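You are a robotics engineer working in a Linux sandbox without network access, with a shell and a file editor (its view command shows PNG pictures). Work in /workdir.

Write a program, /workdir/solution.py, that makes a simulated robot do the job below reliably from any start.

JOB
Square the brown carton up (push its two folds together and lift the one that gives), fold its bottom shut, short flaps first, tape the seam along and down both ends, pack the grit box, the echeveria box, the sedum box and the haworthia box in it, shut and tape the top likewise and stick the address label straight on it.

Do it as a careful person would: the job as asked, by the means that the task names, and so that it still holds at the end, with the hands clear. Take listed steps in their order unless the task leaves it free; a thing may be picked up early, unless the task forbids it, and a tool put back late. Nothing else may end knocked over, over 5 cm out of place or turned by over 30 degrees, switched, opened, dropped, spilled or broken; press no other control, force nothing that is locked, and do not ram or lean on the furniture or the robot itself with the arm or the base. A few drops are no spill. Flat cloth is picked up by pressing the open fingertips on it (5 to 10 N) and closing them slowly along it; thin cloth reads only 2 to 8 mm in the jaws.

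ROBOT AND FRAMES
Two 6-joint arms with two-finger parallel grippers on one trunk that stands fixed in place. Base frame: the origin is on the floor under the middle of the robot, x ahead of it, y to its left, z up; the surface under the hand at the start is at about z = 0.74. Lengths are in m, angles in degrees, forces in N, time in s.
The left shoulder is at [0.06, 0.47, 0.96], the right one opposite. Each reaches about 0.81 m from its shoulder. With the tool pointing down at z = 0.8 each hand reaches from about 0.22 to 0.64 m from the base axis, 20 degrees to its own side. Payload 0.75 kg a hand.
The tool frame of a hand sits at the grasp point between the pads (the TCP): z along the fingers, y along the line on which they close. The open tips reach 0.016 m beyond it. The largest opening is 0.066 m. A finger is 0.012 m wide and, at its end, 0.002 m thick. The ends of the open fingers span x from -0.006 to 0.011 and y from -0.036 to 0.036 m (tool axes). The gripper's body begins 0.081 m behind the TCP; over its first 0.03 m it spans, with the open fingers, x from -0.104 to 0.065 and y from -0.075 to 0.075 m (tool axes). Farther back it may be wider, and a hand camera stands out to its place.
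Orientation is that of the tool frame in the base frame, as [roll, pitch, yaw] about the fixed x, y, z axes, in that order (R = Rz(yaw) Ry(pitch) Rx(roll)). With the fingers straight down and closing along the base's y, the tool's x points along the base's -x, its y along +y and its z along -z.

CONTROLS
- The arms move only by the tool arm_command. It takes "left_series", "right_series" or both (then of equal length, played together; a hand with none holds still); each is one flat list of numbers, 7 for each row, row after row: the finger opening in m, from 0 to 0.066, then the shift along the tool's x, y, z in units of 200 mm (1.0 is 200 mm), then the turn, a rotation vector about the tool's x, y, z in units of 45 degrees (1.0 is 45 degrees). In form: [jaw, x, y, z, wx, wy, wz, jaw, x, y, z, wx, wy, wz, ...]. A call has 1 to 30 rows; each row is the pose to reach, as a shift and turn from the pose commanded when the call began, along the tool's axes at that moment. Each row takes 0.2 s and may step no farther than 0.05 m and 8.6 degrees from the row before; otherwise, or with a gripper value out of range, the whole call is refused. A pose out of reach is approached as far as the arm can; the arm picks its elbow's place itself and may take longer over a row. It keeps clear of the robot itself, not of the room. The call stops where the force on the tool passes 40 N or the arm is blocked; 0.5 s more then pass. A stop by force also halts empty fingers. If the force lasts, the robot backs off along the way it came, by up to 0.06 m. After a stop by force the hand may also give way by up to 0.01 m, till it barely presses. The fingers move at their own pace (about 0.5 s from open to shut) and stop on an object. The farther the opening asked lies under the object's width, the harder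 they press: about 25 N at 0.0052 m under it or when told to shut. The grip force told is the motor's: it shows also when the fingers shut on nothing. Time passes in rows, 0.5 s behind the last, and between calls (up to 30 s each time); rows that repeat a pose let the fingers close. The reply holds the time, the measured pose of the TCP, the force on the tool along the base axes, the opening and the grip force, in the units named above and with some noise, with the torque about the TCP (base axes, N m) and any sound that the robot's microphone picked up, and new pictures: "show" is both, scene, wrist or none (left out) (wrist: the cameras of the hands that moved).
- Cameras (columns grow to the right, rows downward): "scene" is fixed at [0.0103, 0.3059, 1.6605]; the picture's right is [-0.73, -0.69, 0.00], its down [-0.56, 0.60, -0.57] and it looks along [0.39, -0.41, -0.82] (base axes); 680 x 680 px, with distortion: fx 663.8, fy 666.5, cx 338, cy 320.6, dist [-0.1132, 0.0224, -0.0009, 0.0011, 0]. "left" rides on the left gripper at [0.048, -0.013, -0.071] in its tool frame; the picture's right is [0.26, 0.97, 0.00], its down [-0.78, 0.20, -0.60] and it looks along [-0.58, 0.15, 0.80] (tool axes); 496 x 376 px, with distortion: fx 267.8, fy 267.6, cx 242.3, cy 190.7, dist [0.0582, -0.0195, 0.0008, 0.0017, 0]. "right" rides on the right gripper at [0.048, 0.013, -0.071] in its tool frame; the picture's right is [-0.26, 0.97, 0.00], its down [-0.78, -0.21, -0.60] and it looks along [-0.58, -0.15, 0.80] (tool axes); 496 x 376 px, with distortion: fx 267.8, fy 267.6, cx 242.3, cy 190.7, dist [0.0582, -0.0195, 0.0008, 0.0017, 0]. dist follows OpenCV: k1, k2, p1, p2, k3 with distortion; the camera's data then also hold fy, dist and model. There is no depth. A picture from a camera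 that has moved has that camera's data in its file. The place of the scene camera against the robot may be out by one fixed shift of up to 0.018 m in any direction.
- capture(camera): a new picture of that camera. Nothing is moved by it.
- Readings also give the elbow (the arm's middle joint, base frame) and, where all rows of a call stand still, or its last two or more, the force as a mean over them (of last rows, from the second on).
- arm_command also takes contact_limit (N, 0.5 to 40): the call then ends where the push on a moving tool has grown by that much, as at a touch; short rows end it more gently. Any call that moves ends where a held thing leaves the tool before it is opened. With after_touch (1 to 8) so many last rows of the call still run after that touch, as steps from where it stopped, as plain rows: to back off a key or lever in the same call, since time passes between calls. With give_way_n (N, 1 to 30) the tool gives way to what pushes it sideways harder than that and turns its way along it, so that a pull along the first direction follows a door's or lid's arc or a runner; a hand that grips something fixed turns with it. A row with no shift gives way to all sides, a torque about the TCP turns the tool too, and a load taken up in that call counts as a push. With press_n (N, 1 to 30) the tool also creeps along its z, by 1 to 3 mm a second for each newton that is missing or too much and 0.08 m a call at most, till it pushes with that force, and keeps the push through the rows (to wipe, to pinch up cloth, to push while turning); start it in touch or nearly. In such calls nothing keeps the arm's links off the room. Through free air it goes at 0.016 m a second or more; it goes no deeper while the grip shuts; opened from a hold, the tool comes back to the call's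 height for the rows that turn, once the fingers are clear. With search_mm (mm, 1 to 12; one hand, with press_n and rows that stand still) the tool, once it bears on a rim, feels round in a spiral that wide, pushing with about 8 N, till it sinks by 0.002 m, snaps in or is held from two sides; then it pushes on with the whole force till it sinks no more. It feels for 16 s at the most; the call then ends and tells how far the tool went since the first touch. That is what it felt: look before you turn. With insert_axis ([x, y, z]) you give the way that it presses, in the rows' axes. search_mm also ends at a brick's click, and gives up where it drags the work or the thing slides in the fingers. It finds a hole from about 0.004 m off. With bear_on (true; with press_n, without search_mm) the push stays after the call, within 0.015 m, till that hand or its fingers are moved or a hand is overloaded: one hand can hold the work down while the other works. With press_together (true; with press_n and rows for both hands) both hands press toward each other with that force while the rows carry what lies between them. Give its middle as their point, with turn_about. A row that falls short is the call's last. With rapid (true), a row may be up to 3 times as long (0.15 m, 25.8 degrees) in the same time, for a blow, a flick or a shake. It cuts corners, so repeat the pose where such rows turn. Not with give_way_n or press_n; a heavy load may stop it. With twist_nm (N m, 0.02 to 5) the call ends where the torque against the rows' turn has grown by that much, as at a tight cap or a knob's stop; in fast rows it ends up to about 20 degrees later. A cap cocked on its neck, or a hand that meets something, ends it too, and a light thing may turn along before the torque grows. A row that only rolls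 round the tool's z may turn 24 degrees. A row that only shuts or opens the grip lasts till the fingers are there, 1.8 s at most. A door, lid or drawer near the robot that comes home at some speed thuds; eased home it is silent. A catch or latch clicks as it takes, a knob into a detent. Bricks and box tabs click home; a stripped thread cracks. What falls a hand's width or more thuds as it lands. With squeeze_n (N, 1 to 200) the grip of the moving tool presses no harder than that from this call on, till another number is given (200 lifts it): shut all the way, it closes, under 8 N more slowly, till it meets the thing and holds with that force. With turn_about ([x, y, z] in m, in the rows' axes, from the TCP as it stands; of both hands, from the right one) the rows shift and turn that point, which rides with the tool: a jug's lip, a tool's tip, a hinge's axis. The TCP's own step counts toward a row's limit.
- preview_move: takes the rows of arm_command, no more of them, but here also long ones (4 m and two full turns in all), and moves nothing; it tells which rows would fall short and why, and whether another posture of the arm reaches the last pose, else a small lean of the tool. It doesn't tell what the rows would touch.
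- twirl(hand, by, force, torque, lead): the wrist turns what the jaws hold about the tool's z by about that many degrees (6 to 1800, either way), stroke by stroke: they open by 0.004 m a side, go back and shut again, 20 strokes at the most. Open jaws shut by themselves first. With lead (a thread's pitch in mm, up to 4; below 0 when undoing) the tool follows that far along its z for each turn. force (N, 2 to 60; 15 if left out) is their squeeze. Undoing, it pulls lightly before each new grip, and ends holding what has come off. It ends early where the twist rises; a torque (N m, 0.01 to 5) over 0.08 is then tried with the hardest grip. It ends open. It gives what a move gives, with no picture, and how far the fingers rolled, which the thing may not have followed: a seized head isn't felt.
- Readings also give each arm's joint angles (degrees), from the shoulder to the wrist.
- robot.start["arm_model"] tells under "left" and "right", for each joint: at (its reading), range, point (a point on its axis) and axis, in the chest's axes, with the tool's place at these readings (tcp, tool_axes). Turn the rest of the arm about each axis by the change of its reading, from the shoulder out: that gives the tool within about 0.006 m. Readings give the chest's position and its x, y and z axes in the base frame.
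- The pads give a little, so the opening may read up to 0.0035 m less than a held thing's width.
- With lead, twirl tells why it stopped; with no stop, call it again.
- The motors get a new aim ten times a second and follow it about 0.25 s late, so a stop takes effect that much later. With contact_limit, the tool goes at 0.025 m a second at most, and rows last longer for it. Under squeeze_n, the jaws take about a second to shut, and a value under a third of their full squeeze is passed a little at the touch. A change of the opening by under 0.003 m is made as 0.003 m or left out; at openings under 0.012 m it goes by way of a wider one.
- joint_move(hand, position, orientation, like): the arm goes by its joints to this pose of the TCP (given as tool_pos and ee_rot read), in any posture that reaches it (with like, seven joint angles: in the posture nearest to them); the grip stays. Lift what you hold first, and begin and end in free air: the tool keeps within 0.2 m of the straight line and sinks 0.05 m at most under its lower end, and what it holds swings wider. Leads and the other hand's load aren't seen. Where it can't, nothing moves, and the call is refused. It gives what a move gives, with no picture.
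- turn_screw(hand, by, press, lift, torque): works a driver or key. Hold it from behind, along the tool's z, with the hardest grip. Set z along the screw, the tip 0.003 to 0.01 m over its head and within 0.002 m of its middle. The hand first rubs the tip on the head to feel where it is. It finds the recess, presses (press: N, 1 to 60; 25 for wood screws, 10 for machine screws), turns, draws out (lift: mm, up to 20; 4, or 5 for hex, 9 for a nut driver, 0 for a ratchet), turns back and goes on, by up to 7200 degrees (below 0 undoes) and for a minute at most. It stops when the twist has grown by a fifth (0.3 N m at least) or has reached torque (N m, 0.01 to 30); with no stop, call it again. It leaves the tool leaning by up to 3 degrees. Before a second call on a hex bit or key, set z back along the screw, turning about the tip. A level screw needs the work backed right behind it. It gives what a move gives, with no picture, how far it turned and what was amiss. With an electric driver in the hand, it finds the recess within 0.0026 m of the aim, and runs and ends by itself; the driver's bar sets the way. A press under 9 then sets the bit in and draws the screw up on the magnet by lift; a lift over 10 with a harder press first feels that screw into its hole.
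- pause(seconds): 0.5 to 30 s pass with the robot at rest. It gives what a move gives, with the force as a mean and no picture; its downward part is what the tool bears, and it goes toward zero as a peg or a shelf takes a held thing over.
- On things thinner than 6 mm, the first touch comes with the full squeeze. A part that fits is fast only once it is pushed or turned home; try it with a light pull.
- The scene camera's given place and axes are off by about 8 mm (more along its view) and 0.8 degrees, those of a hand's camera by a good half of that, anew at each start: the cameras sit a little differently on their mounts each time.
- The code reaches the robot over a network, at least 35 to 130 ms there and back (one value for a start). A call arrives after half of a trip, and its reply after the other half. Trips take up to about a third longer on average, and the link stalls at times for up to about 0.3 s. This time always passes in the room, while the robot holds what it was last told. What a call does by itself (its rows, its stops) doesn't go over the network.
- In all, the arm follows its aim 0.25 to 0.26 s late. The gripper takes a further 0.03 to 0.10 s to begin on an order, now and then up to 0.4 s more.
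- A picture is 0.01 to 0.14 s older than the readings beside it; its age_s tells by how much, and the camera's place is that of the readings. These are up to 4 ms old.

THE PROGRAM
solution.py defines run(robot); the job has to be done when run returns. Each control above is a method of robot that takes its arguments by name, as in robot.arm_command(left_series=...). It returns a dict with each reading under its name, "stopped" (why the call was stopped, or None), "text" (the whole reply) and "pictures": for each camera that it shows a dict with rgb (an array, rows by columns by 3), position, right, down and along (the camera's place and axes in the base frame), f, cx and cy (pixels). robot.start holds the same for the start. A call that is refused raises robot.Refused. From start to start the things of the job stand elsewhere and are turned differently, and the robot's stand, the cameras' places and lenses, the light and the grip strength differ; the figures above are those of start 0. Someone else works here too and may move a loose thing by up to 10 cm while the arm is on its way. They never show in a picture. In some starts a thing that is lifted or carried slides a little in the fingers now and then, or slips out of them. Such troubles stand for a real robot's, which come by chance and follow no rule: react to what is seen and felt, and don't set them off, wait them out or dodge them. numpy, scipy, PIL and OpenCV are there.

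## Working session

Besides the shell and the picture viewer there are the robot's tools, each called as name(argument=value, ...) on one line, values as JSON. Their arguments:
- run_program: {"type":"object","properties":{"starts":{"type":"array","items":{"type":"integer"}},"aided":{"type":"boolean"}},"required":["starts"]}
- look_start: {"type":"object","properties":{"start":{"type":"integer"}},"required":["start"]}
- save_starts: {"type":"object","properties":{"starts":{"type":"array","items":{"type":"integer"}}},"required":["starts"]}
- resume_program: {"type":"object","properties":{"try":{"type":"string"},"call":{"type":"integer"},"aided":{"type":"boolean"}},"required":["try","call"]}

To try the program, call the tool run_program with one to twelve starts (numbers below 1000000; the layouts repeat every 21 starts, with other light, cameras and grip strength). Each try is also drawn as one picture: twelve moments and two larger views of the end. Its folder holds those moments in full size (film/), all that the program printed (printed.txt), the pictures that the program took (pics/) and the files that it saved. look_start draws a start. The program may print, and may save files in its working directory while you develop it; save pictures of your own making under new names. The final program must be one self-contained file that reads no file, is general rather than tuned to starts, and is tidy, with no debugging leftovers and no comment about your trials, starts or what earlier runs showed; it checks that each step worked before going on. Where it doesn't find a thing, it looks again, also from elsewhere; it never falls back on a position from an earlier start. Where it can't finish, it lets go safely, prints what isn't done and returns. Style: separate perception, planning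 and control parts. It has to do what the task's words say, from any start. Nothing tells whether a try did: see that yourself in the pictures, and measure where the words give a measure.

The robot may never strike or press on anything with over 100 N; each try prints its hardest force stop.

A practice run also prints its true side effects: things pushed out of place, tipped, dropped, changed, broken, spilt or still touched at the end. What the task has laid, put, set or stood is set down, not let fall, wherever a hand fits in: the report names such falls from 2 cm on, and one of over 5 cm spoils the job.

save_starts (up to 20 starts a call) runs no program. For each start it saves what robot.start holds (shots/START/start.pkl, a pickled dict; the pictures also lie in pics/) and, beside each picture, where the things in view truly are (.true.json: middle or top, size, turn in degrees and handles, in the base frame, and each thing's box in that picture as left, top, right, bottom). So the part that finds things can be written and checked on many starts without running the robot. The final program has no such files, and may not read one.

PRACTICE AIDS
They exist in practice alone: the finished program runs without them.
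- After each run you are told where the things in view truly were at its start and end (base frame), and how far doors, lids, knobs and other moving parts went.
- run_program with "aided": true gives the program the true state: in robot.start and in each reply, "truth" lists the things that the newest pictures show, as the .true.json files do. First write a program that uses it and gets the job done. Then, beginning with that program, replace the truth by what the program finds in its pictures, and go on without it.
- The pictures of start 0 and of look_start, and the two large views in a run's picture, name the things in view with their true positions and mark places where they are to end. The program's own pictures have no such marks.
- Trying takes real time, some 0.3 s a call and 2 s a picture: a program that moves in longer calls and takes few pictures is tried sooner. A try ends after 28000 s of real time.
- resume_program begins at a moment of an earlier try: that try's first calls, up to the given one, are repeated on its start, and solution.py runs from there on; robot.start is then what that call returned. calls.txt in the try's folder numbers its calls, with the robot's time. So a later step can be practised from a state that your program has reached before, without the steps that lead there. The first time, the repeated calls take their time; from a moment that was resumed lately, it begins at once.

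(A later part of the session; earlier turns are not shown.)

```bash
cd /workdir && cat src/2a_camera.py src/2b_things.py
```

```text
# ----------------------------------------------------------------------------
# Perception: cameras and self-calibration
# ----------------------------------------------------------------------------

TABLE_COLOUR = vec(-0.09, -0.2)


class View:
    """One undistorted picture; `p` and `R` hold its calibrated place, `free` its usable pixels."""

    def __init__(self, name, picture, joints=None):
        self.name, self.joints = name, joints
        u, _, vt = np.linalg.svd(np.array([picture[k] for k in ("right", "down", "along")], float))
        self.told = np.array(picture["position"], float), u @ vt
        self.p, self.R = self.told
        self.K = np.array([[picture["f"], 0, picture["cx"]],
                           [0, picture.get("fy", picture["f"]), picture["cy"]], [0, 0, 1.0]])
        rgb, lens = np.asarray(picture["rgb"]), np.array(picture.get("dist", [0] * 5), float)
        self.rgb = cv2.undistort(rgb, self.K, lens)
        filled = cv2.undistort(np.full(rgb.shape[:2], 255, np.uint8), self.K, lens)
        self.free = cv2.erode(filled, np.ones((5, 5)), borderValue=0) == 255
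        self.cast, self.maps = np.zeros(2), {}

    def project(self, points):
        image = (points - self.p) @ (self.K @ self.R).T
        return np.clip(image[..., :2] / np.maximum(image[..., 2:], 1e-4), -3e4, 3e4)

    def bearings(self, pixels):
        """Unit rays in the camera's axes."""
        return unit(np.c_[pixels, np.ones(len(pixels))] @ np.linalg.inv(self.K).T)

    def sample(self, image, points):
        """The image's values where the points show; NaN where they are hidden or outside."""
        pixels = self.project(points).astype(np.float32).reshape(-1, 2)
        rows = np.resize(pixels, (len(pixels) // 4096 + 1, min(len(pixels), 4096), 2))
        values = cv2.remap(image, rows, None, cv2.INTER_LINEAR, borderValue=(math.nan,) * 4)
        return values.reshape(-1, *image.shape[2:])[:len(pixels)].reshape(
            points.shape[:-1] + image.shape[2:])

    def without(self, hidden):
        """A copy in which these pixels count as hidden."""
        view = copy.copy(self)
        view.free, view.maps = self.free & ~hidden, {}
        view.colours = np.where(view.free[..., None], self.colours, np.float32("nan"))
        return view

    def tints(self):
        """The logarithms of red to green, of blue to green, and of the brightness."""
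        red, green, blue = cv2.split(cv2.log(cv2.GaussianBlur(np.float32(self.rgb), (0, 0), 0.8) + 12))
        tints = cv2.merge([red - green, blue - green, (red + green + blue) / 3])
        tints[~self.free] = math.nan
        return tints

    @cached_property
    def colours(self):
        return self.tints() - np.float32([*self.cast, 0])


class Calibration:
    """The offsets of the joint readings and of the cameras' mounts, and the cameras' casts.

    The offsets are found by a bundle adjustment over features that several pictures share.
    """
    SLOTS = {"left": slice(6, 12), "right": slice(18, 24), "scene": slice(24, 30)}
    JOINTS = {"left": slice(0, 6), "right": slice(12, 18)}
    SPREAD = np.r_[np.tile([1.0, 0.3, 0.3, 3, 3, 3, 0.004, 0.004, 0.004, 0.25, 0.25, 0.25], 2),
                   [0.012] * 3, [0.8] * 3]

    def __init__(self):
        self.x = np.zeros(30)
        self.covariance = np.diag(self.SPREAD ** 2)
        self.casts = dict.fromkeys(self.SLOTS, np.zeros(2))

    def offsets(self, hand):
        return self.x[self.JOINTS[hand]]

    def place(self, view):
        """Give the view its true place and cast; returns how the place varies with the unknowns."""
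        view.cast = self.casts[view.name]
        p, R = view.told
        axes = np.eye(3)
        slope = np.zeros((6, 30))
        if view.name != "scene":
            q = view.joints + self.offsets(view.name)
            tcp_told, axes_told = forward(view.name, view.joints)[:2]
            tcp, axes = forward(view.name, q)[:2]
            change = axes @ axes_told.T
            p, R = tcp + change @ (p - tcp_told), R @ change.T
            directions, points = joint_axes(view.name, q)
            slope[:, self.JOINTS[view.name]] = np.radians(
                np.c_[np.cross(directions, p - points), directions].T)
        mount = self.x[self.SLOTS[view.name]]
        view.p, view.R = p + axes @ mount[:3], R @ turned(axes @ mount[3:]).T
        slope[:, self.SLOTS[view.name]] = np.kron(np.diag([1, math.radians(1)]), axes)
        return slope

    def balance(self, views):
        """Find each camera's colour cast from how the table looks in it."""
        spots = grid_points(np.arange(0.35, 0.7, 0.01), np.arange(-0.6, 0.36, 0.01), [TABLE])
        for name in self.casts:
            casts = np.vstack([view.sample(view.tints(), spots) for view in views if view.name == name])
            casts = casts[casts[:, 2] > 3.6, :2] - TABLE_COLOUR
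            for reach in (0.2, 0.12, 0.07):
                near = casts[np.linalg.norm(casts - self.casts[name], axis=1) < reach]
                if len(near) > 100:
                    self.casts[name] = np.median(near, 0)
        for view in views:
            self.place(view)

    def tool_spread(self, hand, q):
        """Standard error of the TCP's place at these joint angles."""
        directions, points = joint_axes(hand, q)
        slope = np.radians(np.cross(directions, forward(hand, q)[0] - points)).T
        block = self.covariance[self.JOINTS[hand], self.JOINTS[hand]]
        return math.sqrt(np.trace(slope @ block @ slope.T))

    def solve(self, views):
        marks = [find_features(view) for view in views]
        pairs = {(a, b): match_features(marks[a][1], marks[b][1])
                 for a in range(len(views)) for b in range(a)}
        for tolerance in (0.06, 0.01, 0.003):
            for view in views:
                self.place(view)
            tracks = link_features(views, marks, pairs, tolerance)
            if len(tracks) < 30:
                return
            self.adjust(views, marks, tracks, coarse=tolerance > 0.005)

    def adjust(self, views, marks, tracks, coarse):
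        seen_by = np.array([v for track in tracks for v, _ in track])
        point_of = np.array([k for k, track in enumerate(tracks) for _ in track])
        bearings = np.array([marks[v][0][i] for track in tracks for v, i in track])
        across = unit(np.cross(bearings, [0, 1, 0]))
        focal = np.array([views[v].K[0, 0] for v in seen_by])
        gauge = np.stack([across, np.cross(bearings, across)], 1) * focal[:, None, None]

        def per_point(values):
            total = np.zeros((len(tracks),) + values.shape[1:])
            np.add.at(total, point_of, values)
            return total

        points = None
        for step in range(14):
            slopes = np.array([self.place(view) for view in views])[seen_by]
            origins = np.array([view.p for view in views])[seen_by]
            planes = gauge @ np.array([view.R for view in views])[seen_by]
            if points is None:
                normal = planes.transpose(0, 2, 1) @ planes
                points = np.linalg.solve(per_point(normal) + np.eye(3),
                                         per_point(normal @ origins[..., None]))[..., 0]
            rays = points[point_of] - origins
            depth = np.linalg.norm(rays, axis=1)[:, None, None]
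            rays = unit(rays)[:, None, :]
            error = (planes * rays).sum(2, keepdims=True)
            miss = np.linalg.norm(error[..., 0], axis=1)
            weight = 1 / (1 + (miss / max(0.8, 30 * coarse * 0.6 ** step)) ** 2)[:, None, None]
            by_point = (planes - error * rays) / depth
            by_unknown = np.concatenate([-by_point, np.cross(planes, rays)], 2) @ slopes
            wp, wu = ((j * weight).transpose(0, 2, 1) for j in (by_point, by_unknown))
            soft = np.linalg.inv(per_point(wp @ by_point) + 100 * np.eye(3))
            link, pull = per_point(wu @ by_point), per_point(wp @ error)
            self.covariance = np.linalg.inv(
                (wu @ by_unknown).sum(0) - (link @ soft @ link.transpose(0, 2, 1)).sum(0)
                + np.diag(self.SPREAD ** -2))
            change = -self.covariance @ (((wu @ error).sum(0) - (link @ soft @ pull).sum(0))[:, 0]
                                         + self.x / self.SPREAD ** 2)
            self.x = self.x + change
            points = points - (soft @ (pull + link.transpose(0, 2, 1) @ change[:, None]))[..., 0]
        for view in views:
            self.place(view)


def find_features(view):
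    """Bearings and descriptors of the picture's SIFT features."""
    sift = cv2.SIFT_create(contrastThreshold=0.015, enable_precise_upscale=True)
    keys, looks = sift.detectAndCompute(cv2.cvtColor(view.rgb, cv2.COLOR_RGB2GRAY),
                                        view.free.astype(np.uint8))
    if len(keys) < 2:
        return np.zeros((0, 3)), np.zeros((0, 128))
    return (view.bearings(np.array([key.pt for key in keys])),
            np.sqrt(looks / (looks.sum(1, keepdims=True) + 1e-9)))


def match_features(a, b):
    if min(len(a), len(b)) < 2:
        return np.zeros(0, int), np.zeros(0, int)
    likeness = a @ b.T
    mine, best = np.arange(len(a)), likeness.argmax(1)
    apart = np.sqrt(np.maximum(2 - 2 * np.partition(likeness, -2, axis=1)[:, -2:], 0))
    good = (likeness.argmax(0)[best] == mine) & (apart[:, 1] < 0.8 * apart[:, 0])
    return mine[good], best[good]


def link_features(views, marks, pairs, tolerance):
    """Chain the matches whose rays meet in the room into tracks of (view, feature)."""
    parent = {}

    def root(key):
        while parent.setdefault(key, key) != key:
            key = parent[key]
        return key

    for (a, b), (i, j) in pairs.items():
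        ray_a, ray_b = marks[a][0][i] @ views[a].R, marks[b][0][j] @ views[b].R
        base = views[b].p - views[a].p
        c = (ray_a * ray_b).sum(1)
        s = (ray_a @ base - c * (ray_b @ base)) / np.maximum(1 - c * c, 1e-9)
        t = s * c - ray_b @ base
        gap = np.linalg.norm(ray_a * s[:, None] - base - ray_b * t[:, None], axis=1)
        good = (np.minimum(s, t) > 0.08) & (np.maximum(s, t) < 2) & (gap < tolerance * (s + t))
        i, j = i[good], j[good]
        if tolerance > 0.02 and len(i) >= 10:
            flat = [m[:, :2] / m[:, 2:] for m in (marks[a][0][i], marks[b][0][j])]
            fits = cv2.findEssentialMat(*flat, np.eye(3), cv2.RANSAC, 0.999, 0.004)[1]
            fits = np.zeros(len(i), bool) if fits is None else fits.ravel() > 0
            i, j = i[fits], j[fits]
        if len(i) >= (10 if tolerance > 0.02 else 4):
            for x, y in zip(i, j):
                parent[root((a, x))] = root((b, y))
    tracks = {}
    for key in list(parent):
        tracks.setdefault(root(key), []).append(key)
    return [t for t in tracks.values() if len({v for v, _ in t}) > 0.8 * len(t)]
# ----------------------------------------------------------------------------
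# Perception: the things of the job
# ----------------------------------------------------------------------------

LENGTH, WIDTH, HEIGHT, FLAP, CARD = 0.22, 0.15, 0.096, 0.075, 0.0035
BOX_SIZES = {"grit": vec(0.075, 0.045, 0.032), "echeveria": vec(0.085, 0.05, 0.04),
             "sedum": vec(0.085, 0.05, 0.04), "haworthia": vec(0.085, 0.05, 0.04)}
BOX_COLOURS = {"grit": "white", "echeveria": "green", "sedum": "yellow", "haworthia": "pink"}
FLAT = vec(LENGTH + WIDTH, HEIGHT + 2 * FLAP, 0.009)
FEEDER, LABEL = vec(0.12, 0.118, 0.075), vec(0.07, 0.1, 0)
GUN, ROLLER, GUN_GRIP = vec(0.307, 0.125, 0.058), vec(0.1415, -0.0505, 0), vec(-0.046, -0.017, -0.002)
RING = np.array([(cos(a), sin(a), 0) for a in range(0, 360, 12)])
GUN_ROLL = np.vstack([vec(0.037, 0.0092, z) + 0.054 * RING for z in (-0.023, 0.024)])
GUN_TAPE = [np.vstack([ROLLER + z * UP + 0.0125 * RING for z in (-0.023, 0.024)]),
            np.array([(x, y, z) for x, y in ((0.131, -0.056), (0.085, 0.0335)) for z in (-0.023, 0.024)])]
GUN_HUB = vec(0.037, 0.0092, 0.024) + 0.0362 * RING
GUN_HANDLE = np.vstack([Block(vec(-0.0853, -0.017, -0.0014), np.eye(3),
                              vec(0.1265, 0.013, 0.03) + 0.006 * axis).corners()
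                        for axis in np.eye(3)])
RIGHT, FAR, LEFT, NEAR = range(4)


def standing_at(pose, size):
    """The block that stands on the table at a pose of x, y and yaw."""
    return Block(vec(pose[0], pose[1], TABLE + size[2] / 2), rz(pose[2]), size)


def pose_of(block):
    return vec(block.centre[0], block.centre[1], block.yaw)


def is_near(a, b, shift, turn):
    return norm(a[:2] - b[:2]) < shift and abs(wrap(a[2] - b[2])) < turn


def feeder_of(label):
    return standing_at((*label.at(0, 0.0335, 0)[:2], label.yaw), FEEDER)


def gun_blocks(gun):
    """The gun's handle, nose and roll."""
    parts = [((-0.085, -0.017), 0, (0.137, 0.022)), ((0.09, -0.035), 0, (0.13, 0.055))]
    parts += [((0.037, 0.009), turn, (0.106, 0.03)) for turn in range(0, 180, 30)]
    return [Block(gun.at(*at, 0), gun.R @ rz(turn), vec(*size, GUN[2])) for at, turn, size in parts]


@dataclass(frozen=True)
class Carton:
    """The opened carton: "lying" with a mouth toward the robot, "bottom up" or "upright"."""
    stance: str
    pose: np.ndarray                    # x, y and yaw of its middle
    skew: float = 0.0                   # how far its end walls are from square
    flaps: tuple = (0, 0, 0, 0)         # how far each flap round the mouth leans in

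    @property
    def depth(self):
        return HEIGHT + (0.004 if self.stance == "upright" else FLAP)

    @cached_property
    def rim(self):
        """The middle of the mouth, with x along the long walls and z out of the mouth."""
        x, y, yaw = self.pose
        if self.stance != "lying":
            return Block(vec(x, y, TABLE + self.depth), rz(yaw), np.zeros(3))
        R = rz(yaw) @ rx(90)
        middle = vec(x, y, TABLE + 0.003 + WIDTH / 2 * cos(self.skew))
        return Block(middle + R[:, 2] * HEIGHT / 2, R, np.zeros(3))

    def with_flaps(self, angles):
        return replace(self, flaps=tuple(angles.get(side, self.flaps[side]) for side in range(4)))

    def plates(self):
        """The four walls, then the four flaps round the mouth."""
        walls, flaps = [], []
        for side, lean in enumerate(self.flaps):
            short = side in (RIGHT, LEFT)
            axes = self.rim.R @ rz(90 * side + self.skew * short)
            out = self.rim.R @ rz(90 * side + self.skew * (not short))[:, 0]
            hinge = self.rim.centre + out * (LENGTH if short else WIDTH) / 2
            span = WIDTH if short else LENGTH
            walls.append(Block(hinge - axes[:, 2] * self.depth / 2, axes,
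                               vec(CARD, span + CARD, self.depth)))
            axes = axes @ ry(-lean)
            flaps.append(Block(hinge + axes[:, 2] * FLAP / 2, axes, vec(CARD, span - CARD, FLAP)))
        return walls + flaps
```

```bash
cd /workdir && cat src/2c_matching.py src/2d_finding.py
```

```text
# ----------------------------------------------------------------------------
# Perception: matching shapes to pictures
# ----------------------------------------------------------------------------

# A colour is a stretch in the plane of View.colours, from its pale to its deep end, and a width.
COLOURS = {"table": ((-0.06, -0.13), (-0.11, -0.27), 0.06),
           "card": ((0.06, -0.27), (0.34, -0.5), 0.08),
           "white": ((0.0, 0.0), (0.05, -0.12), 0.05),
           "green": ((-0.17, -0.38), (-0.32, -0.64), 0.06),
           "yellow": ((0.01, -0.4), (0.17, -1.2), 0.085),
           "pink": ((0.13, 0.02), (0.5, -0.03), 0.08),
           "red": ((0.65, -0.08), (1.3, -0.25), 0.22),
           "orange": ((0.33, -0.62), (0.6, -1.05), 0.14)}


def likeness(view, colour):
    """How well each pixel has the colour, from 0 to 1; NaN where it is hidden."""
    if colour not in view.maps:
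        pale, deep, width = COLOURS[colour]
        along = np.float32(deep) - np.float32(pale)
        off = view.colours[..., :2] - np.float32(pale)
        off -= np.clip(off @ along / (along @ along), 0, 1)[..., None] * along
        view.maps[colour] = 1 / (1 + ((off ** 2).sum(-1) / width ** 2) ** 2)
        if colour == "white":
            brightness = view.colours[..., 2]
            table = np.median(np.r_[brightness[likeness(view, "table") > 0.5], 5])
            view.maps[colour] *= np.clip((brightness - min(table, 5.25)) / 0.2, 0, 1)
    return view.maps[colour]


def placed(poses, points):
    """The points of a shape for each pose of x, y and yaw on the table."""
    poses = np.reshape(poses, (-1, 1, 3))
    flat = (poses[..., 0] + 1j * poses[..., 1]
            + np.exp(1j * np.radians(poses[..., 2])) * (points[:, 0] + 1j * points[:, 1]))
    return np.stack([flat.real, flat.imag, np.broadcast_to(TABLE + points[:, 2], flat.shape)], -1)


def seen_mean(samples, unseen=0.0):
    """The mean over the views that show each point, drawn to 0 where few do."""
    total = count = 0
    for values in samples:
        total, count = total + np.nan_to_num(values), count + np.isfinite(values)
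    return np.where(count, total / (count + 0.3), unseen)


def colour_share(views, colour, poses, points):
    """For each pose, the share of the points that show in the colour."""
    points = placed(poses, points)
    return seen_mean(view.sample(likeness(view, colour), points) for view in views).mean(-1)


def edge_contrast(views, size, poses, reach, wary=0.7):
    """For each pose, how clearly the edges on all four sides of a block show, from 0 to 1.
    Edges that have the table on their inner side count for less, by the share `wary`."""
    half = vec(size[0], size[1], 0) / 2
    rim, out = np.array([(rz(turn) @ vec(1, t, 0) * half, rz(turn)[:, 0] * reach)
                         for turn in (0, 90, 180, 270)
                         for t in np.linspace(-0.8, 0.8, 6)]).transpose(1, 0, 2)
    top = [placed(poses, rim + size[2] * UP + side * out) for side in (-1, 1)]
    foot = [placed(poses, rim + shift) for shift in (reach * UP, out)]

    def contrast(view, inner, outer):
        step = view.sample(view.colours, inner) - view.sample(view.colours, outer)
        step = np.sqrt(step ** 2 @ np.float32([1, 1, 0.6]))
        return step / (step + 0.2) * (1 - wary * view.sample(likeness(view, "table"), inner))

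    def contrasts():
        for view in views:
            yield contrast(view, *top)
            if size[2] < 0.05:
                faced = (unit(view.p - foot[1]) * (top[1] - top[0])).sum(-1) > 0.4 * reach
                yield np.where(faced, contrast(view, *foot), math.nan)

    sides = seen_mean(contrasts(), 0.27).reshape(len(top[0]), 4, -1).mean(-1)
    return np.sqrt(sides + 0.02).mean(-1) ** 2


def silhouette(view, solids):
    """The pixels that convex solids cover, each given by its corners."""
    mask = np.zeros(view.free.shape, np.uint8)
    for corners in solids:
        depth = ((corners - view.p) @ view.R[2] - 0.015)[:, None]
        ahead = depth[:, 0] > 0
        if ahead.any():
            if not ahead.all():
                a, b, da, db = corners[ahead, None], corners[~ahead], depth[ahead, None], depth[~ahead]
                corners = np.vstack([a[:, 0], *(a + (b - a) * da / (da - db))])
            cv2.fillConvexPoly(mask, cv2.convexHull(np.int32(16 * view.project(corners))), 1, shift=4)
    return mask


def total(image, mask):
    return cv2.mean(image, mask)[0] * cv2.countNonZero(mask)


def climb(score, start, steps, halvings=4):
    """The values near `start` with the highest score, by a pattern search."""
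    best = np.array(start, float)
    height = score(best)
    for moves in (np.diag(steps) / 2 ** k for k in range(halvings + 1)):
        for _ in range(12):
            before = best
            for move in moves:
                for trial in (best + move, best - move):
                    if (value := score(trial)) > height:
                        best, height = trial, value
                        break
            if best is before:
                break
            while (value := score(2 * best - before)) > height:
                before, best, height = best, 2 * best - before, value
    return best


def poses_round(centre, reach, step, yaws):
    offsets = np.arange(-round(reach / step), round(reach / step) + 1) * step
    return grid_points(centre[0] + offsets, centre[1] + offsets, yaws)


def leading(poses, scores, count):
    order = np.argsort(-scores)[:count]
    return poses[order], scores[order]


def peaks(poses, scores, count):
    """The best poses, with their scores, round each of a few places that lie apart."""
    while count and len(poses):
        near = np.linalg.norm(poses[:, :2] - poses[np.argmax(scores), :2], axis=1) < 0.05
        yield leading(poses[near], scores[near], 1000)
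        poses, scores, count = poses[~near], scores[~near], count - 1


def facing(views, point, count=8):
    """The views that show the point from nearest."""
    shown = [view for view in views if np.isfinite(view.sample(view.colours, point[None])).all()]
    return sorted(shown, key=lambda view: norm(view.p - point) / view.K[0, 0])[:count] or views
# ----------------------------------------------------------------------------
# Perception: finding the things
#
# Each finder returns the thing and its sureness, which is over 1 where it truly shows.
# ----------------------------------------------------------------------------

def find_table(views):
    """The table, by its near, left and right edges."""
    def edge(steps, points):
        shown = seen_mean(view.sample(likeness(view, "table"), points) for view in views)
        return steps[np.argmax(np.cumsum(np.percentile(shown, 70, axis=1) - 0.35))]

    xs, ys = np.arange(0.4, 0.15, -0.005), np.arange(0.2, 0.9, 0.005)
    near = edge(xs, grid_points(xs, np.linspace(-0.6, 0.3, 60), [TABLE]).reshape(len(xs), -1, 3))
    left, right = (side * edge(ys, grid_points(side * ys, np.linspace(0.36, 0.66, 30), [TABLE])
                               [:, [1, 0, 2]].reshape(len(ys), -1, 3)) for side in (1, -1))
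    return Block(vec(near + 0.35, (left + right) / 2, TABLE - 0.5), np.eye(3),
                 vec(0.7, left - right, 1))


def fit_top(views, size, poses, weights=1.0):
    """The pose near one of these at which a block's top face shows best, and its contrast."""
    pose = poses[np.argmax(edge_contrast(views, size, poses, 0.005) * weights)]
    for reach in (0.003, 0.0015):
        pose = climb(lambda pose: edge_contrast(views, size, pose, reach)[0], pose,
                     (reach, reach, 1000 * reach), 2)
    return pose, edge_contrast(views, size, pose, 0.003, 0.2)[0]


def find_box(views, poses, colour, size):
    """Glare may bleach a box, so white counts a little for every colour."""
    inside = Block(size[2] * 0.55 * UP, np.eye(3), size * vec(0.75, 0.6, 0.6)).lattice(0.03)
    body = Block(size[2] / 2 * UP, np.eye(3), size - 0.006).lattice(0.03)

    def fit(poses, shares):
        near = facing(views, standing_at(poses[0], size).centre)
        solid = 1 - colour_share(near, "table", poses, body)
        pose, contrast = fit_top(near, size, poses, (shares + 0.5) * solid ** 2)
        shown = {c: colour_share(near, c, pose, body)[0] for c in BOX_COLOURS.values()}
        rival = max(shown[c] for c in shown if c not in (colour, "white"))
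        lead = (0.14 if colour == "white" else shown[colour]) - rival
        return standing_at(pose, size), contrast / 0.39 * np.clip(1 + 4 * lead, 0.3, 1.15), lead

    shares = colour_share(views, colour, poses, inside) + colour_share(views, "white", poses, inside) / 4
    return max((fit(*peak) for peak in peaks(poses, shares, 4)),
               key=lambda found: min(found[1], 1.3) + found[2])[:2]


def find_label(views, poses, height):
    """The white label at this height; on its dark feeder, its y points away from its free end."""
    white = grid_points((-0.027, 0.027), (-0.044, -0.01, 0.025), [height])
    dark = grid_points((-0.048, 0.048), (0, 0.035, 0.07), [height])
    shares = colour_share(views, "white", poses, white) - sum(
        colour_share(views, colour, poses, dark) for colour in ("white", "table"))
    poses, shares = leading(poses, shares, 1500)
    views = facing(views, vec(*poses[0][:2], TABLE + height))
    pose, contrast = fit_top(views, vec(*LABEL[:2], height), poses, np.maximum(shares, 0) + 0.1)
    return Block(vec(*pose[:2], TABLE + height), rz(pose[2]), LABEL), contrast / 0.38


def fit_card(views, model, starts, steps):
    """The values, near one of the starts, for which the model's blocks best cover the card."""
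    evidence = [np.nan_to_num(1.3 * likeness(view, "card") - 0.7 * likeness(view, "table") - 0.3)
                for view in views]

    def masks(values):
        solids = [block.corners() for block in model(values)]
        return [silhouette(view, solids) for view in views]

    def score(values):
        return sum(map(total, evidence, masks(values)))

    values = climb(score, max(starts, key=score), steps)
    area = sum(np.count_nonzero(mask & view.free) for mask, view in zip(masks(values), views))
    return values, score(values) / (0.6 * area + 1000)


def find_flat(views, poses):
    inside = grid_points(np.linspace(-0.17, 0.17, 5), np.linspace(-0.11, 0.11, 4), [FLAT[2]])
    starts = leading(poses, colour_share(views, "card", poses, inside), 20)[0]
    pose, sureness = fit_card(facing(views, vec(*starts[0][:2], TABLE)),
                              lambda pose: [standing_at(pose, FLAT)], starts, (0.008, 0.008, 3))
    return standing_at((*pose[:2], wrap(pose[2] + 80, 180) - 80), FLAT), sureness


def find_carton(views, carton, free_flaps=(), rigid=False):
    """The opened carton, within a hand's width of where it is thought to be."""
    def shaped(values):
        changed = replace(carton, pose=values[:3], skew=carton.skew if rigid else values[3])
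        return changed.with_flaps(dict(zip(free_flaps, np.minimum(values[4:], 90))))

    centred = replace(carton, pose=np.zeros(3)).plates()
    inside = np.vstack([plate.lattice(0.12) for plate in centred]) * vec(0.9, 0.9, 1) - TABLE * UP
    poses = poses_round(carton.pose, 0.12, 0.015, carton.pose[2] + np.arange(-30, 31, 10))
    poses = [carton.pose, *leading(poses, colour_share(views, "card", poses, inside), 20)[0]]
    shape = [] if rigid else [carton.skew] + [carton.flaps[side] for side in free_flaps]
    values, sureness = fit_card(views, lambda values: shaped(values).plates(),
                                [np.r_[pose, shape] for pose in poses],
                                [0.006, 0.006, 3, 4, 8, 8, 8, 8][:3 + len(shape)])
    return shaped(values), sureness


def fit_gun(views, model, starts, steps):
    """The gun of the model whose red and orange parts best cover such pixels."""
    evidence = [[np.nan_to_num(likeness(view, colour) - 0.4) for colour in ("red", "orange")]
                for view in views]

    def masks(gun, view):
        hub, handle, *tape = (gun.centre + part @ gun.R.T
                              for part in (GUN_HUB, GUN_HANDLE, GUN_ROLL, *GUN_TAPE))
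        red = silhouette(view, [handle, hub] if (view.p - hub[0]) @ gun.R[:, 2] > 0 else [handle])
        return red, cv2.subtract(silhouette(view, tape), red)

    def score(values):
        return sum(sum(map(total, images, masks(model(values), view)))
                   for images, view in zip(evidence, views))

    values = climb(score, max(starts, key=score), steps)
    area = sum(np.count_nonzero(sum(masks(model(values), view)) & view.free) for view in views)
    return model(values), score(values) / (0.25 * area + 200)


def find_gun(views, poses):
    red = np.vstack([grid_points(np.linspace(-0.145, -0.045, 5), [-0.017], [0.04]),
                     vec(0.037, 0.009, 0.053) + 0.026 * RING[::6]])
    start = poses[np.argmax(colour_share(views, "red", poses, red))]
    return fit_gun(facing(views, vec(*start[:2], TABLE + GUN[2]), 4),
                   lambda pose: standing_at(pose, GUN), [start], (0.006, 0.006, 4))


def find_held_gun(views, tool, held):
    """The gun in the tool's axes; between flat fingers it can only shift, and droop."""
    def model(values):
        R = held.R @ ry(values[3])
        shift = np.clip(values[:3], (-0.04, -0.005, -0.05), (0.04, 0.005, 0.05))
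        centre = held.at(*shift) + (held.R - R) @ vec(0.07, 0, 0)
        return Block(tool.p + tool.R @ centre, tool.R @ R, GUN)

    starts = [vec(0, 0, -0.116 * sin(droop), droop) for droop in range(-15, 16, 5)]
    gun, sureness = fit_gun(views, model, starts, (0.004, 0.003, 0.004, 3))
    return Block((gun.centre - tool.p) @ tool.R, tool.R.T @ gun.R, GUN), sureness


class Scene:
    """What is known of the table and of the things on it."""
    GRIDS = {"flat": (0.015, 180, 7.5), "gun": (0.012, 360, 7.5), "label": (0.008, 360, 10)}

    def __init__(self):
        self.table = None
        self.things = {}
        self.carton = None

    def blocks(self, *without):
        blocks = [block for name, block in self.things.items() if name not in without]
        if "label" in self.things and "feeder" not in without:
            blocks.append(feeder_of(self.things["label"]))
        if self.carton and "carton" not in without:
            blocks += self.carton.plates()
        return blocks

    def search(self, name, views, poses):
        if name == "flat":
            return find_flat(views, poses)
        if name == "gun":
            return find_gun(views, poses)
        if name == "label":
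            return find_label(views, poses, FEEDER[2])
        size = self.things[name].size if name in self.things else BOX_SIZES[name]
        return find_box(views, poses, BOX_COLOURS[name], size)

    def find(self, name, views, reach=None):
        """Search the free table for a thing, or only so far round its last place."""
        step, period, turn = self.GRIDS.get(name, (0.008, 180, 15))
        centre = self.things[name].centre if reach else vec(0.5, -0.15)
        places = poses_round(centre, reach or 0.68, step, [TABLE - 0.1])
        places = places[(self.table.distance(places) < 0) & (places[:, 0] < 0.72)]
        for block in self.blocks(name, "feeder" if name == "label" else name):
            places = places[block.distance(places * vec(1, 1, 0) + block.centre[2] * UP) > 0.012]
        yaws = np.arange(0, period, turn)
        poses = np.c_[np.repeat(places[:, :2], len(yaws), 0), np.tile(yaws, len(places))]
        block, sureness = self.search(name, views, poses) if len(poses) else (None, 0)
        if sureness > 1:
            self.things[name] = block
        return sureness > 1

    def refit(self, name, views):
        """The thing close to its known place, and its sureness."""
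        known = self.things[name]
        return self.search(name, views, poses_round(known.centre, 0.012, 0.004,
                                                    known.yaw + np.arange(-12, 13, 6)))

    def uncluttered(self, views):
        """The views without the carton, which may hide other things."""
        solids = [plate.corners() for plate in self.carton.plates()] if self.carton else []
        return [view.without(silhouette(view, solids) > 0) for view in views]

    def update(self, views):
        """Search anew for what no longer shows where it was."""
        views = self.uncluttered(views)
        for name, known in self.things.items():
            shown = sum(np.isfinite(view.sample(view.colours, known.corners())[:, 0]) for view in views)
            if shown.min() > 0 and name != "flat":
                block, sureness = self.refit(name, views)
                if sureness < 1.1:
                    self.find(name, views, 0.13)
                elif not is_near(pose_of(block), pose_of(known), 0.005, 5):
                    self.things[name] = block
```

```bash
cd /workdir && cat src/5_job.py
```

```text
# ----------------------------------------------------------------------------
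# The job
# ----------------------------------------------------------------------------

class Worker:
    """Moving about, looking, and keeping track of the things."""

    def __init__(self, robot):
        self.arms = Arms(robot, Calibration())
        self.scene = Scene()

    @property
    def things(self):
        return self.scene.things

    @property
    def carton(self):
        return self.scene.carton

    @property
    def rim(self):
        return self.scene.carton.rim

    def set_flaps(self, angles):
        self.scene.carton = self.carton.with_flaps(angles)

    def blocks(self, *without):
        unknown = [] if self.scene.table else [Block(vec(0.5, 0, 0.78), np.eye(3), vec(0.6, 1.6, 0.08))]
        return BACKDROP + unknown + self.scene.blocks(*without)

    def reach(self, hand, way, *without, shoo=False):
        """Bring the hand to the start of the way, in the posture that follows it best.
        With `shoo`, the other hand makes room for it."""
        q, comfort = best_posture(hand, way)
        if comfort < -9:
            raise Failure(f"the {hand} arm cannot follow its way from {np.round(way[0].p, 2)}")
        if way[0].jaw != self.arms.goal(hand).jaw:
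            self.arms.grip(hand, way[0].jaw, rows=1)
        other = self.arms.spheres(OTHER[hand])
        if shoo and Room([], other).gap(*self.arms.spheres(hand, q), table=False) < 0.02:
            self.park(OTHER[hand])
        self.arms.travel(hand, q, self.blocks(*without))

    def park(self, *hands):
        for hand in hands or HANDS:
            if np.abs(self.arms.state[hand].q - PARKED[hand]).max() > 5:
                self.arms.travel(hand, PARKED[hand], self.blocks())

    def look_at(self, target, hands=HANDS):
        """Views of a place from the hands and from the scene camera."""
        for hand in hands:
            self.reach(hand, [best_viewpoint(hand, target, Room(self.blocks()))], shoo=len(hands) > 1)
        return [self.arms.view(name) for name in (*hands, "scene")]

    def overview(self, turn=0):
        """Views of the whole table."""
        views = []
        for hand, x, y, azimuth, dip, distance in OVERVIEWS:
            self.park(OTHER[hand])
            goal = viewpoint(vec(x, y, TABLE), azimuth + turn, dip, distance)
            if merit(hand, [goal], Room(self.blocks())) > 0:
                self.reach(hand, [goal])
                views.append(self.arms.view(hand))
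        self.park()
        return views + [self.arms.view("scene")]

    def survey(self):
        """Calibrate the arms and the cameras, and find everything."""
        arms, scene = self.arms, self.scene
        self.park()
        views = [arms.view("scene")]
        for hand in HANDS:
            for q in SURVEY[hand]:
                arms.travel(hand, vec(*q), self.blocks())
                views.append(arms.view(hand))
            self.park(hand)
        arms.calibration.solve(views)
        arms.calibration.balance(views)
        for hand in HANDS:
            arms.rest_here(hand)
        views += self.overview()
        scene.table = find_table(views)
        for name in ("flat", "gun", "label", *reversed(BOX_SIZES)):
            if not scene.find(name, views):
                self.search(name)

    def search(self, name):
        """Look for a thing round its last place, and then all over the table."""
        if name in self.things:
            views = self.look_at(self.things[name].centre)
            if self.scene.find(name, self.scene.uncluttered(views), 0.13):
                return
        for turn in (0, 25, -25):
            if self.scene.find(name, self.scene.uncluttered(self.overview(turn))):
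                return
        raise Failure(f"the {name} cannot be found")

    def see_carton(self, *free_flaps):
        for hands in (HANDS, HANDS[::-1]):
            views = self.look_at(vec(*self.carton.pose[:2], TABLE + 0.1), hands)
            carton, sureness = find_carton(views, self.carton, free_flaps)
            if sureness > 1:
                self.scene.carton = carton
                self.scene.update(views)
                return views
        raise Failure("the carton cannot be found")

    def approach(self, hand, name, way):
        """Bring the hand to the way's start and look at the thing from there.
        False if the thing is no longer where the way was planned for."""
        self.reach(hand, way)
        planned, views = self.things[name], self.scene.uncluttered([self.arms.view(hand)])
        seen, sureness = self.scene.refit(name, views)
        if sureness > 1 and is_near(pose_of(seen), pose_of(planned), 0.012, 10):
            self.things[name] = seen
            return True
        self.search(name)
        if not is_near(pose_of(self.things[name]), pose_of(planned), 0.008, 6):
            return False
        self.reach(hand, way)
        return True

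    def holds(self, hand, width):
        return width - 0.006 < self.arms.opening(hand) < OPEN - 0.004

    def let_go(self, hand, *way, jaw=OPEN):
        self.arms.grip(hand, jaw)
        self.arms.load[hand] = Load()
        self.arms.move(**{hand: [replace(goal, jaw=jaw) for goal in way]}, speed=0.1)


class BoxSteps(Worker):
    """Putting boxes aside and packing them."""

    def boxes(self):
        return [name for name in BOX_SIZES if name in self.things]

    def take_box(self, hand, name, grasp):
        """Lift the box; False if it was not where it had been, or did not stay in the fingers."""
        arms = self.arms
        self.park(OTHER[hand])
        if not self.approach(hand, name, grasp.way(self.things[name])):
            return False
        box = self.things[name]
        way = grasp.way(box)
        arms.move(**{hand: way}, speed=0.08)
        if arms.grip(hand, 0.0, BOX_SQUEEZE, 6) > box.size[1] - 0.008:
            held = grasp.held(box.size)
            arms.load[hand] = Load(1.2, held.centre, outline=held.lattice())
            arms.move(**{hand: replace(way[0], jaw=0.0)}, speed=0.08)
            if self.holds(hand, box.size[1]):
                return True
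        self.let_go(hand, way[0])
        self.search(name)
        return False

    def put_box(self, hand, name, way, jaw):
        """Set the held box down at the way's end; False if it was lost before."""
        arms, way = self.arms, [replace(goal, jaw=0.0) for goal in way]
        self.reach(hand, way, name)
        arms.move(**{hand: way[:-1]}, speed=0.1)
        arms.move(**{hand: way[-1].shifted(-0.002 * UP)}, speed=0.05)
        held = self.holds(hand, self.things[name].size[1])
        self.let_go(hand, *way[-2::-1], jaw=jaw)
        if not held:
            self.search(name)
        return held

    def transfer(self, name, spots, obstacles):
        """Take a box to the best of the rated spots; False if no hand can."""
        plan = best_transfer(self.things[name], spots, Room(obstacles))
        if plan is not None:
            hand, grasp, place = plan
            if (self.take_box(hand, name, grasp)
                    and self.put_box(hand, name, grasp.settled().way(place), OPEN)):
                self.things[name] = place
        return plan is not None

    def put_one_aside(self, area):
        """Take one box out of the area, or from where the carton will bar it; False if none is there."""
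        later = Carton("upright", pose_of(WORK_PLACE), 0, (0, -30, 0, -40)).plates()
        for name in self.boxes():
            box, others = self.things[name], self.blocks(name, "flat")
            if (clash(area, [box], 0.005)
                    or not any(rated_grasps(hand, box, MOVING_GRASPS, Room(others + later))
                               for hand in HANDS)):
                for barred in (others + area + later, self.blocks(name) + [box]):
                    if self.transfer(name, spare_spots(box, self.scene.table, Room(barred)),
                                     self.blocks(name)):
                        return True
        return False

    def pack_box(self, slot, name):
        for _ in range(6):
            box, others = self.things[name], self.blocks(name)
            grasps = rated_grasps("right", box, PACKING_GRASPS, Room(others))
            if grasps:
                grasp = grasps[0][1]
                way = packing_way(self.rim, slot, grasp.held(box.size))
                if (self.take_box("right", name, grasp)
                        and self.put_box("right", name, way, box.size[1] + 0.008)):
                    del self.things[name]
                    return
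            elif not (self.transfer(name, handover_spots(box.size, self.scene.table, Room(others)), others)
                      or self.transfer(name, spare_spots(box, self.scene.table, Room(others)), others)):
                break
        raise Failure(f"the {name} box could not be packed")

    def pack(self):
        for slot, name in enumerate(BOX_SIZES):
            if name in self.things:
                self.pack_box(slot, name)


class CartonSteps(BoxSteps):
    """Squaring, folding and turning the carton."""

    def begin(self, **ways):
        """Bring the hands to the starts of their ways, and see that the carton has stayed."""
        for k, (hand, way) in enumerate(ways.items()):
            self.reach(hand, way, shoo=k == 0)
        seen, sureness = find_carton([self.arms.view(name) for name in (*ways, "scene")],
                                     self.carton, rigid=True)
        if sureness > 1 and not is_near(seen.pose, self.carton.pose, 0.02, 8):
            raise Failure("the carton has moved")

    def place_flat(self):
        """Clear the table's middle and draw the flat carton there."""
        for _ in range(12):
            flat = self.things["flat"]
            place = squaring_place(flat, gun_blocks(self.things["gun"]) + [feeder_of(self.things["label"])],
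                                   [self.things[name] for name in self.boxes()])
            if place is None:
                break
            if self.put_one_aside([squaring_lane(place), *slide_track(flat, place), *WORK_AREA]):
                continue
            if place is flat:
                return
            legs = sliding_legs(flat, place)
            self.park("left")
            self.reach("right", goals_of(legs, "right"))
            if self.flat_has_stayed():
                self.arms.perform(legs)
                self.things["flat"] = place
            self.search("flat")
        raise Failure("there is no room to square the carton")

    def flat_has_stayed(self):
        seen, sureness = self.scene.refit("flat", [self.arms.view(name) for name in (*HANDS, "scene")])
        return sureness < 1 or is_near(pose_of(seen), pose_of(self.things["flat"]), 0.012, 5)

    def open_flat(self, jaw, force):
        """Push the folds together and lift the right one upright, if it gives."""
        arms = self.arms
        self.place_flat()
        base = lower_wall(self.things["flat"])
        legs = pushing_legs(base, jaw)
        self.reach("left", goals_of(legs, "left"), shoo=True)
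        self.reach("right", goals_of(legs, "right") + overbending_way(base, 20, 140))
        if not self.flat_has_stayed():
            self.search("flat")
            return
        arms.perform(legs)
        tips = [(arms.pose(hand).tip - base.centre) @ base.R for hand in HANDS]
        base = replace(base, centre=base.at((tips[0][0] + tips[1][0] - WIDTH) / 2, 0, 0))
        span = norm(tips[1] - tips[0])
        if span > FLAT[0] - 0.008:
            arms.move(**lifting_leg(base, jaw, (5, 6, 6.5, 7, 12, 20, 28), force))
        shortening = span - norm(arms.pose("right").tip - arms.pose("left").tip)
        if 0.006 < shortening < 0.035:
            arms.move(**lifting_leg(base, jaw, (34, 40, 48, 55, 60, 70, 78, 84, 90)))
            del self.things["flat"]
            self.scene.carton = Carton("lying", pose_of(base))
        else:
            arms.move(left=fold_stop(base, 0, jaw), right=fold_pusher(base, 0.27, 0.012, 0), speed=0.03)
            arms.move(right=[fold_pusher(base, 0.285, z, 0) for z in (0.012, 0.09)], speed=0.06)
        arms.move(left=[fold_stop(base, 0, jaw).shifted(base.way(-back, 0, rise))
                        for back, rise in ((0.012, 0.002), (0.02, 0.015), (0.1, 0.12))], speed=0.08)
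        self.park("left")
        if self.carton is None:
            self.search("flat")
        else:
            self.overbend(base, overbending_way(base, 100, 140))

    def overbend(self, base, way):
        arms = self.arms
        arms.move(right=way, speed=0.03)
        arms.pause(12)
        off = fold_lifter(base, 85).shifted(0.01 * UP)
        arms.move(right=way[-2::-1] + [off, off.shifted(base.way(0.04, 0, 0.05))], speed=0.04)
        self.see_carton()

    def square(self):
        for jaw, force in ((0.0037, 15), (0.003, 20), (0.0045, 20), (0.0037, 22)):
            if self.carton is None:
                self.open_flat(jaw, force)

    def stand(self):
        arms = self.arms
        enter, carry, leave = standing_ways(self.rim, WORK_PLACE)
        self.park("left")
        self.begin(right=enter + carry + leave)
        arms.move(right=enter[1:], speed=0.08)
        arms.grip("right", 0.0)
        arms.move(right=carry[:-1], speed=0.08, spin=25)
        arms.move(right=carry[-1], speed=0.03)
        arms.grip("right", 0.03)
        arms.move(right=leave, speed=0.1)
        self.scene.carton = Carton("bottom up", pose_of(WORK_PLACE), self.carton.skew)
        self.see_carton()

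    def fold_short_flaps(self):
        arms, upright = self.arms, self.carton.stance == "upright"
        ways = {hand: short_flap_way(self.rim, hand, 126 if upright else 135) for hand in HANDS}
        self.begin(**ways)
        arms.move(**{hand: ways[hand][1] for hand in HANDS})
        arms.move(**{hand: ways[hand][2:-3] for hand in HANDS}, speed=0.06)
        arms.pause(10)
        arms.move(**{hand: ways[hand][-3:] for hand in HANDS}, speed=0.06)
        self.set_flaps({RIGHT: 75, LEFT: 75})
        self.see_carton(*((FAR, NEAR) if upright else ()))

    def fold_long_flaps(self):
        """Ends with the left hand holding both flaps down."""
        arms, rim, flaps = self.arms, self.rim, self.carton.flaps
        wedge, near = wedge_way(rim), near_flap_way(rim, flaps[NEAR])
        enter = [flap_pinch(rim, flaps[FAR], 0.05, back) for back in (0.07, 0)]
        fold = [flap_pinch(rim, angle, 0.0) for angle in np.linspace(flaps[FAR], 39, 5)]
        further = [flap_pinch(rim, angle, 0.0) for angle in (52, 65)]
        self.begin(left=enter + fold + further, right=wedge)
        arms.move(left=enter, speed=0.06)
        arms.move(right=wedge, speed=0.06)
        arms.grip("left", 0.0)
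        arms.move(left=fold, speed=0.04, spin=20)
        arms.move(right=wedge[::-1], speed=0.08)
        arms.move(left=further, speed=0.04, spin=20)
        self.set_flaps({FAR: 65})
        arms.travel("right", best_posture("right", near)[0], self.blocks())
        arms.move(right=near[1])
        arms.move(right=near[2:-1], left=[against(further[-1], goal) for goal in near[2:-1]], speed=0.05)
        arms.move(left=flap_pinch(rim, 42, 0.0), spin=20)
        arms.grip("left", 0.02)
        arms.move(left=flap_pinch(rim, 42, 0.02, 0.07), speed=0.06)
        self.set_flaps({FAR: 40, NEAR: 90})
        press = seam_press_way(rim)
        arms.grip("left", OPEN, rows=1)
        arms.travel("left", best_posture("left", press + steady_way(rim))[0], self.blocks())
        arms.move(left=press, speed=0.08)
        arms.move(right=near[-1])
        self.set_flaps(dict.fromkeys(range(4), 90))

    def turn_over(self):
        ways = turning_ways(self.rim, WORK_PLACE)
        self.begin(**{hand: [goal for way in ways.values() for goal in way[hand]] for hand in HANDS})
        for name, way in ways.items():
            self.arms.move(**way, speed=0.025 if name in ("clamp", "down") else 0.07, spin=30)
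        self.scene.carton = Carton("upright", pose_of(WORK_PLACE))
        self.see_carton()

    def spread_flaps(self):
        arms = self.arms
        ways = {hand: spreading_way(self.rim, hand) for hand in HANDS}
        self.begin(**ways)
        arms.move(**{hand: ways[hand][1] for hand in HANDS}, speed=0.08)
        arms.lead(6, **{hand: ways[hand][2:-2] for hand in HANDS})
        arms.pause(5)
        arms.move(**{hand: ways[hand][-2:] for hand in HANDS}, speed=0.06)
        self.set_flaps({FAR: -25, NEAR: -40})
        self.see_carton(FAR, NEAR)


class SealingSteps(CartonSteps):
    """Taping and labelling."""

    def take_gun(self):
        arms = self.arms
        for _ in range(3):
            if self.approach("right", "gun", gun_lift(gun_grip(self.things["gun"]))[::-1]):
                break
        self.gun_place = self.things.pop("gun")
        up = gun_lift(gun_grip(self.gun_place))
        arms.move(right=up[::-1], speed=0.08)
        arms.grip("right", 0.0, rows=5)
        self.hold_gun(gripped_gun())
        arms.move(right=[replace(goal, jaw=0.0) for goal in up], speed=0.04)
        arms.glide("right", gun_goal(self.held_gun, self.rim, *TAPING["bring"][0]), self.blocks())
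        self.see_held_gun()

    def hold_gun(self, held):
        self.held_gun = held
        outline = np.vstack([block.lattice(0.07) for block in gun_blocks(held)])
        self.arms.load["right"] = Load(3.8, held.at(0.03, 0, 0), held.at(*ROLLER), outline)

    def see_held_gun(self):
        if not self.holds("right", 0.022):
            raise Failure("the tape gun has left the hand")
        views = [self.arms.view(name) for name in ("left", "scene")]
        held, sureness = find_held_gun(views, self.arms.pose("right"), gripped_gun())
        if sureness > 1:
            self.hold_gun(held)

    def roll(self, lane, stretch, speed=0.04):
        self.arms.move(right=gun_way(self.held_gun, lane, *TAPING[stretch]), speed=speed, spin=20)

    def roll_and_feel(self, lane, stretch):
        """Roll, and return the lane as it lies by the face that the roller has come to press on."""
        self.roll(lane, stretch)
        goal, moved = self.arms.goal("right"), 0.0
        along = unit(goal.push)
        for _ in range(3):
            step = np.clip(moved - self.arms.lag("right") @ along, -0.015, 0.02) - moved
            if abs(step) < 0.002:
                break
            moved += step
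            self.arms.move(right=replace(goal, p=goal.p + moved * along), speed=0.03)
        return replace(lane, centre=lane.centre + moved * along)

    def put_gun_back(self):
        arms, gun = self.arms, self.gun_place
        up = gun_lift(carrying(self.held_gun, gun))
        arms.glide("right", up[-1], self.blocks())
        arms.move(right=up[:0:-1], speed=0.08)
        arms.move(right=up[0], speed=0.02)
        self.let_go("right", *up[1:], jaw=0.045)
        self.things["gun"] = gun

    def tape(self):
        """Begins with the left hand holding the flaps down."""
        arms, pressed = self.arms, seam_press_way(self.rim)[-1]
        views = self.look_at(self.rim.at(0, 0, -0.03), ["right"]) + [arms.view("left")]
        carton, sureness = find_carton(views, self.carton, rigid=True)
        if sureness > 1:
            self.scene.carton = carton
        steady = steady_way(self.rim)
        self.take_gun()
        self.roll(self.rim, "bring", 0.12)
        lane = self.roll_and_feel(self.rim, "start")
        lane = self.roll_and_feel(lane, "climb")
        self.roll(lane, "first half")
        arms.move(left=[pressed.shifted(0.02 * UP), pressed.shifted(self.rim.way(-0.02, 0.06, 0.03), jaw=0.0)]
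                  + steady, speed=0.08)
        lane = self.roll_and_feel(lane, "second half")
        self.roll(lane, "descend")
        self.roll(lane, "cut")
        self.roll(lane, "leave", 0.1)
        arms.move(left=steady[::-1], speed=0.08)
        self.put_gun_back()
        self.see_carton(FAR, NEAR)

    def stick_label(self):
        arms, rim = self.arms, self.rim
        room = Room(self.blocks("label", "feeder", "carton"))
        ways = max((label_ways(self.things["label"], rim, roll) for roll in (-90, 90)),
                   key=lambda ways: merit("left", sum(ways.values(), []), room))
        self.park("right")
        self.reach("left", sum(ways.values(), []))
        arms.move(left=ways["enter"], speed=0.06)
        arms.grip("left", 0.0, rows=5)
        arms.move(left=ways["peel"], speed=0.04)
        arms.move(left=ways["bring"], speed=0.08)
        arms.move(left=ways["lay"], speed=0.03)
        self.reach("right", [label_press(rim, 0.03, 0.03, rise=0.06), label_press(rim, -0.04, 0.03)])
        arms.move(right=[label_press(rim, 0.03, 0.03, rise=0.01), label_press(rim, 0.03, 0.03)], speed=0.05)
        arms.move(left=ways["leave"], speed=0.03)
        arms.move(right=[label_press(rim, x, 0.03, rise=rise) for x, rise in
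                         ((0.03, 0.012), (0, 0.012), (0, 0), (0, 0.012), (-0.038, 0.012), (-0.038, 0),
                          (-0.038, 0.06))], speed=0.05)
        self.see_carton()


STEPS = ["survey", "square", "stand", "fold_short_flaps", "fold_long_flaps", "tape", "turn_over",
         "spread_flaps", "pack", "see_carton", "fold_short_flaps", "fold_long_flaps", "tape", "stick_label", "park"]


def run(robot):
    job = SealingSteps(robot)
    for step in STEPS:
        getattr(job, step)()
```

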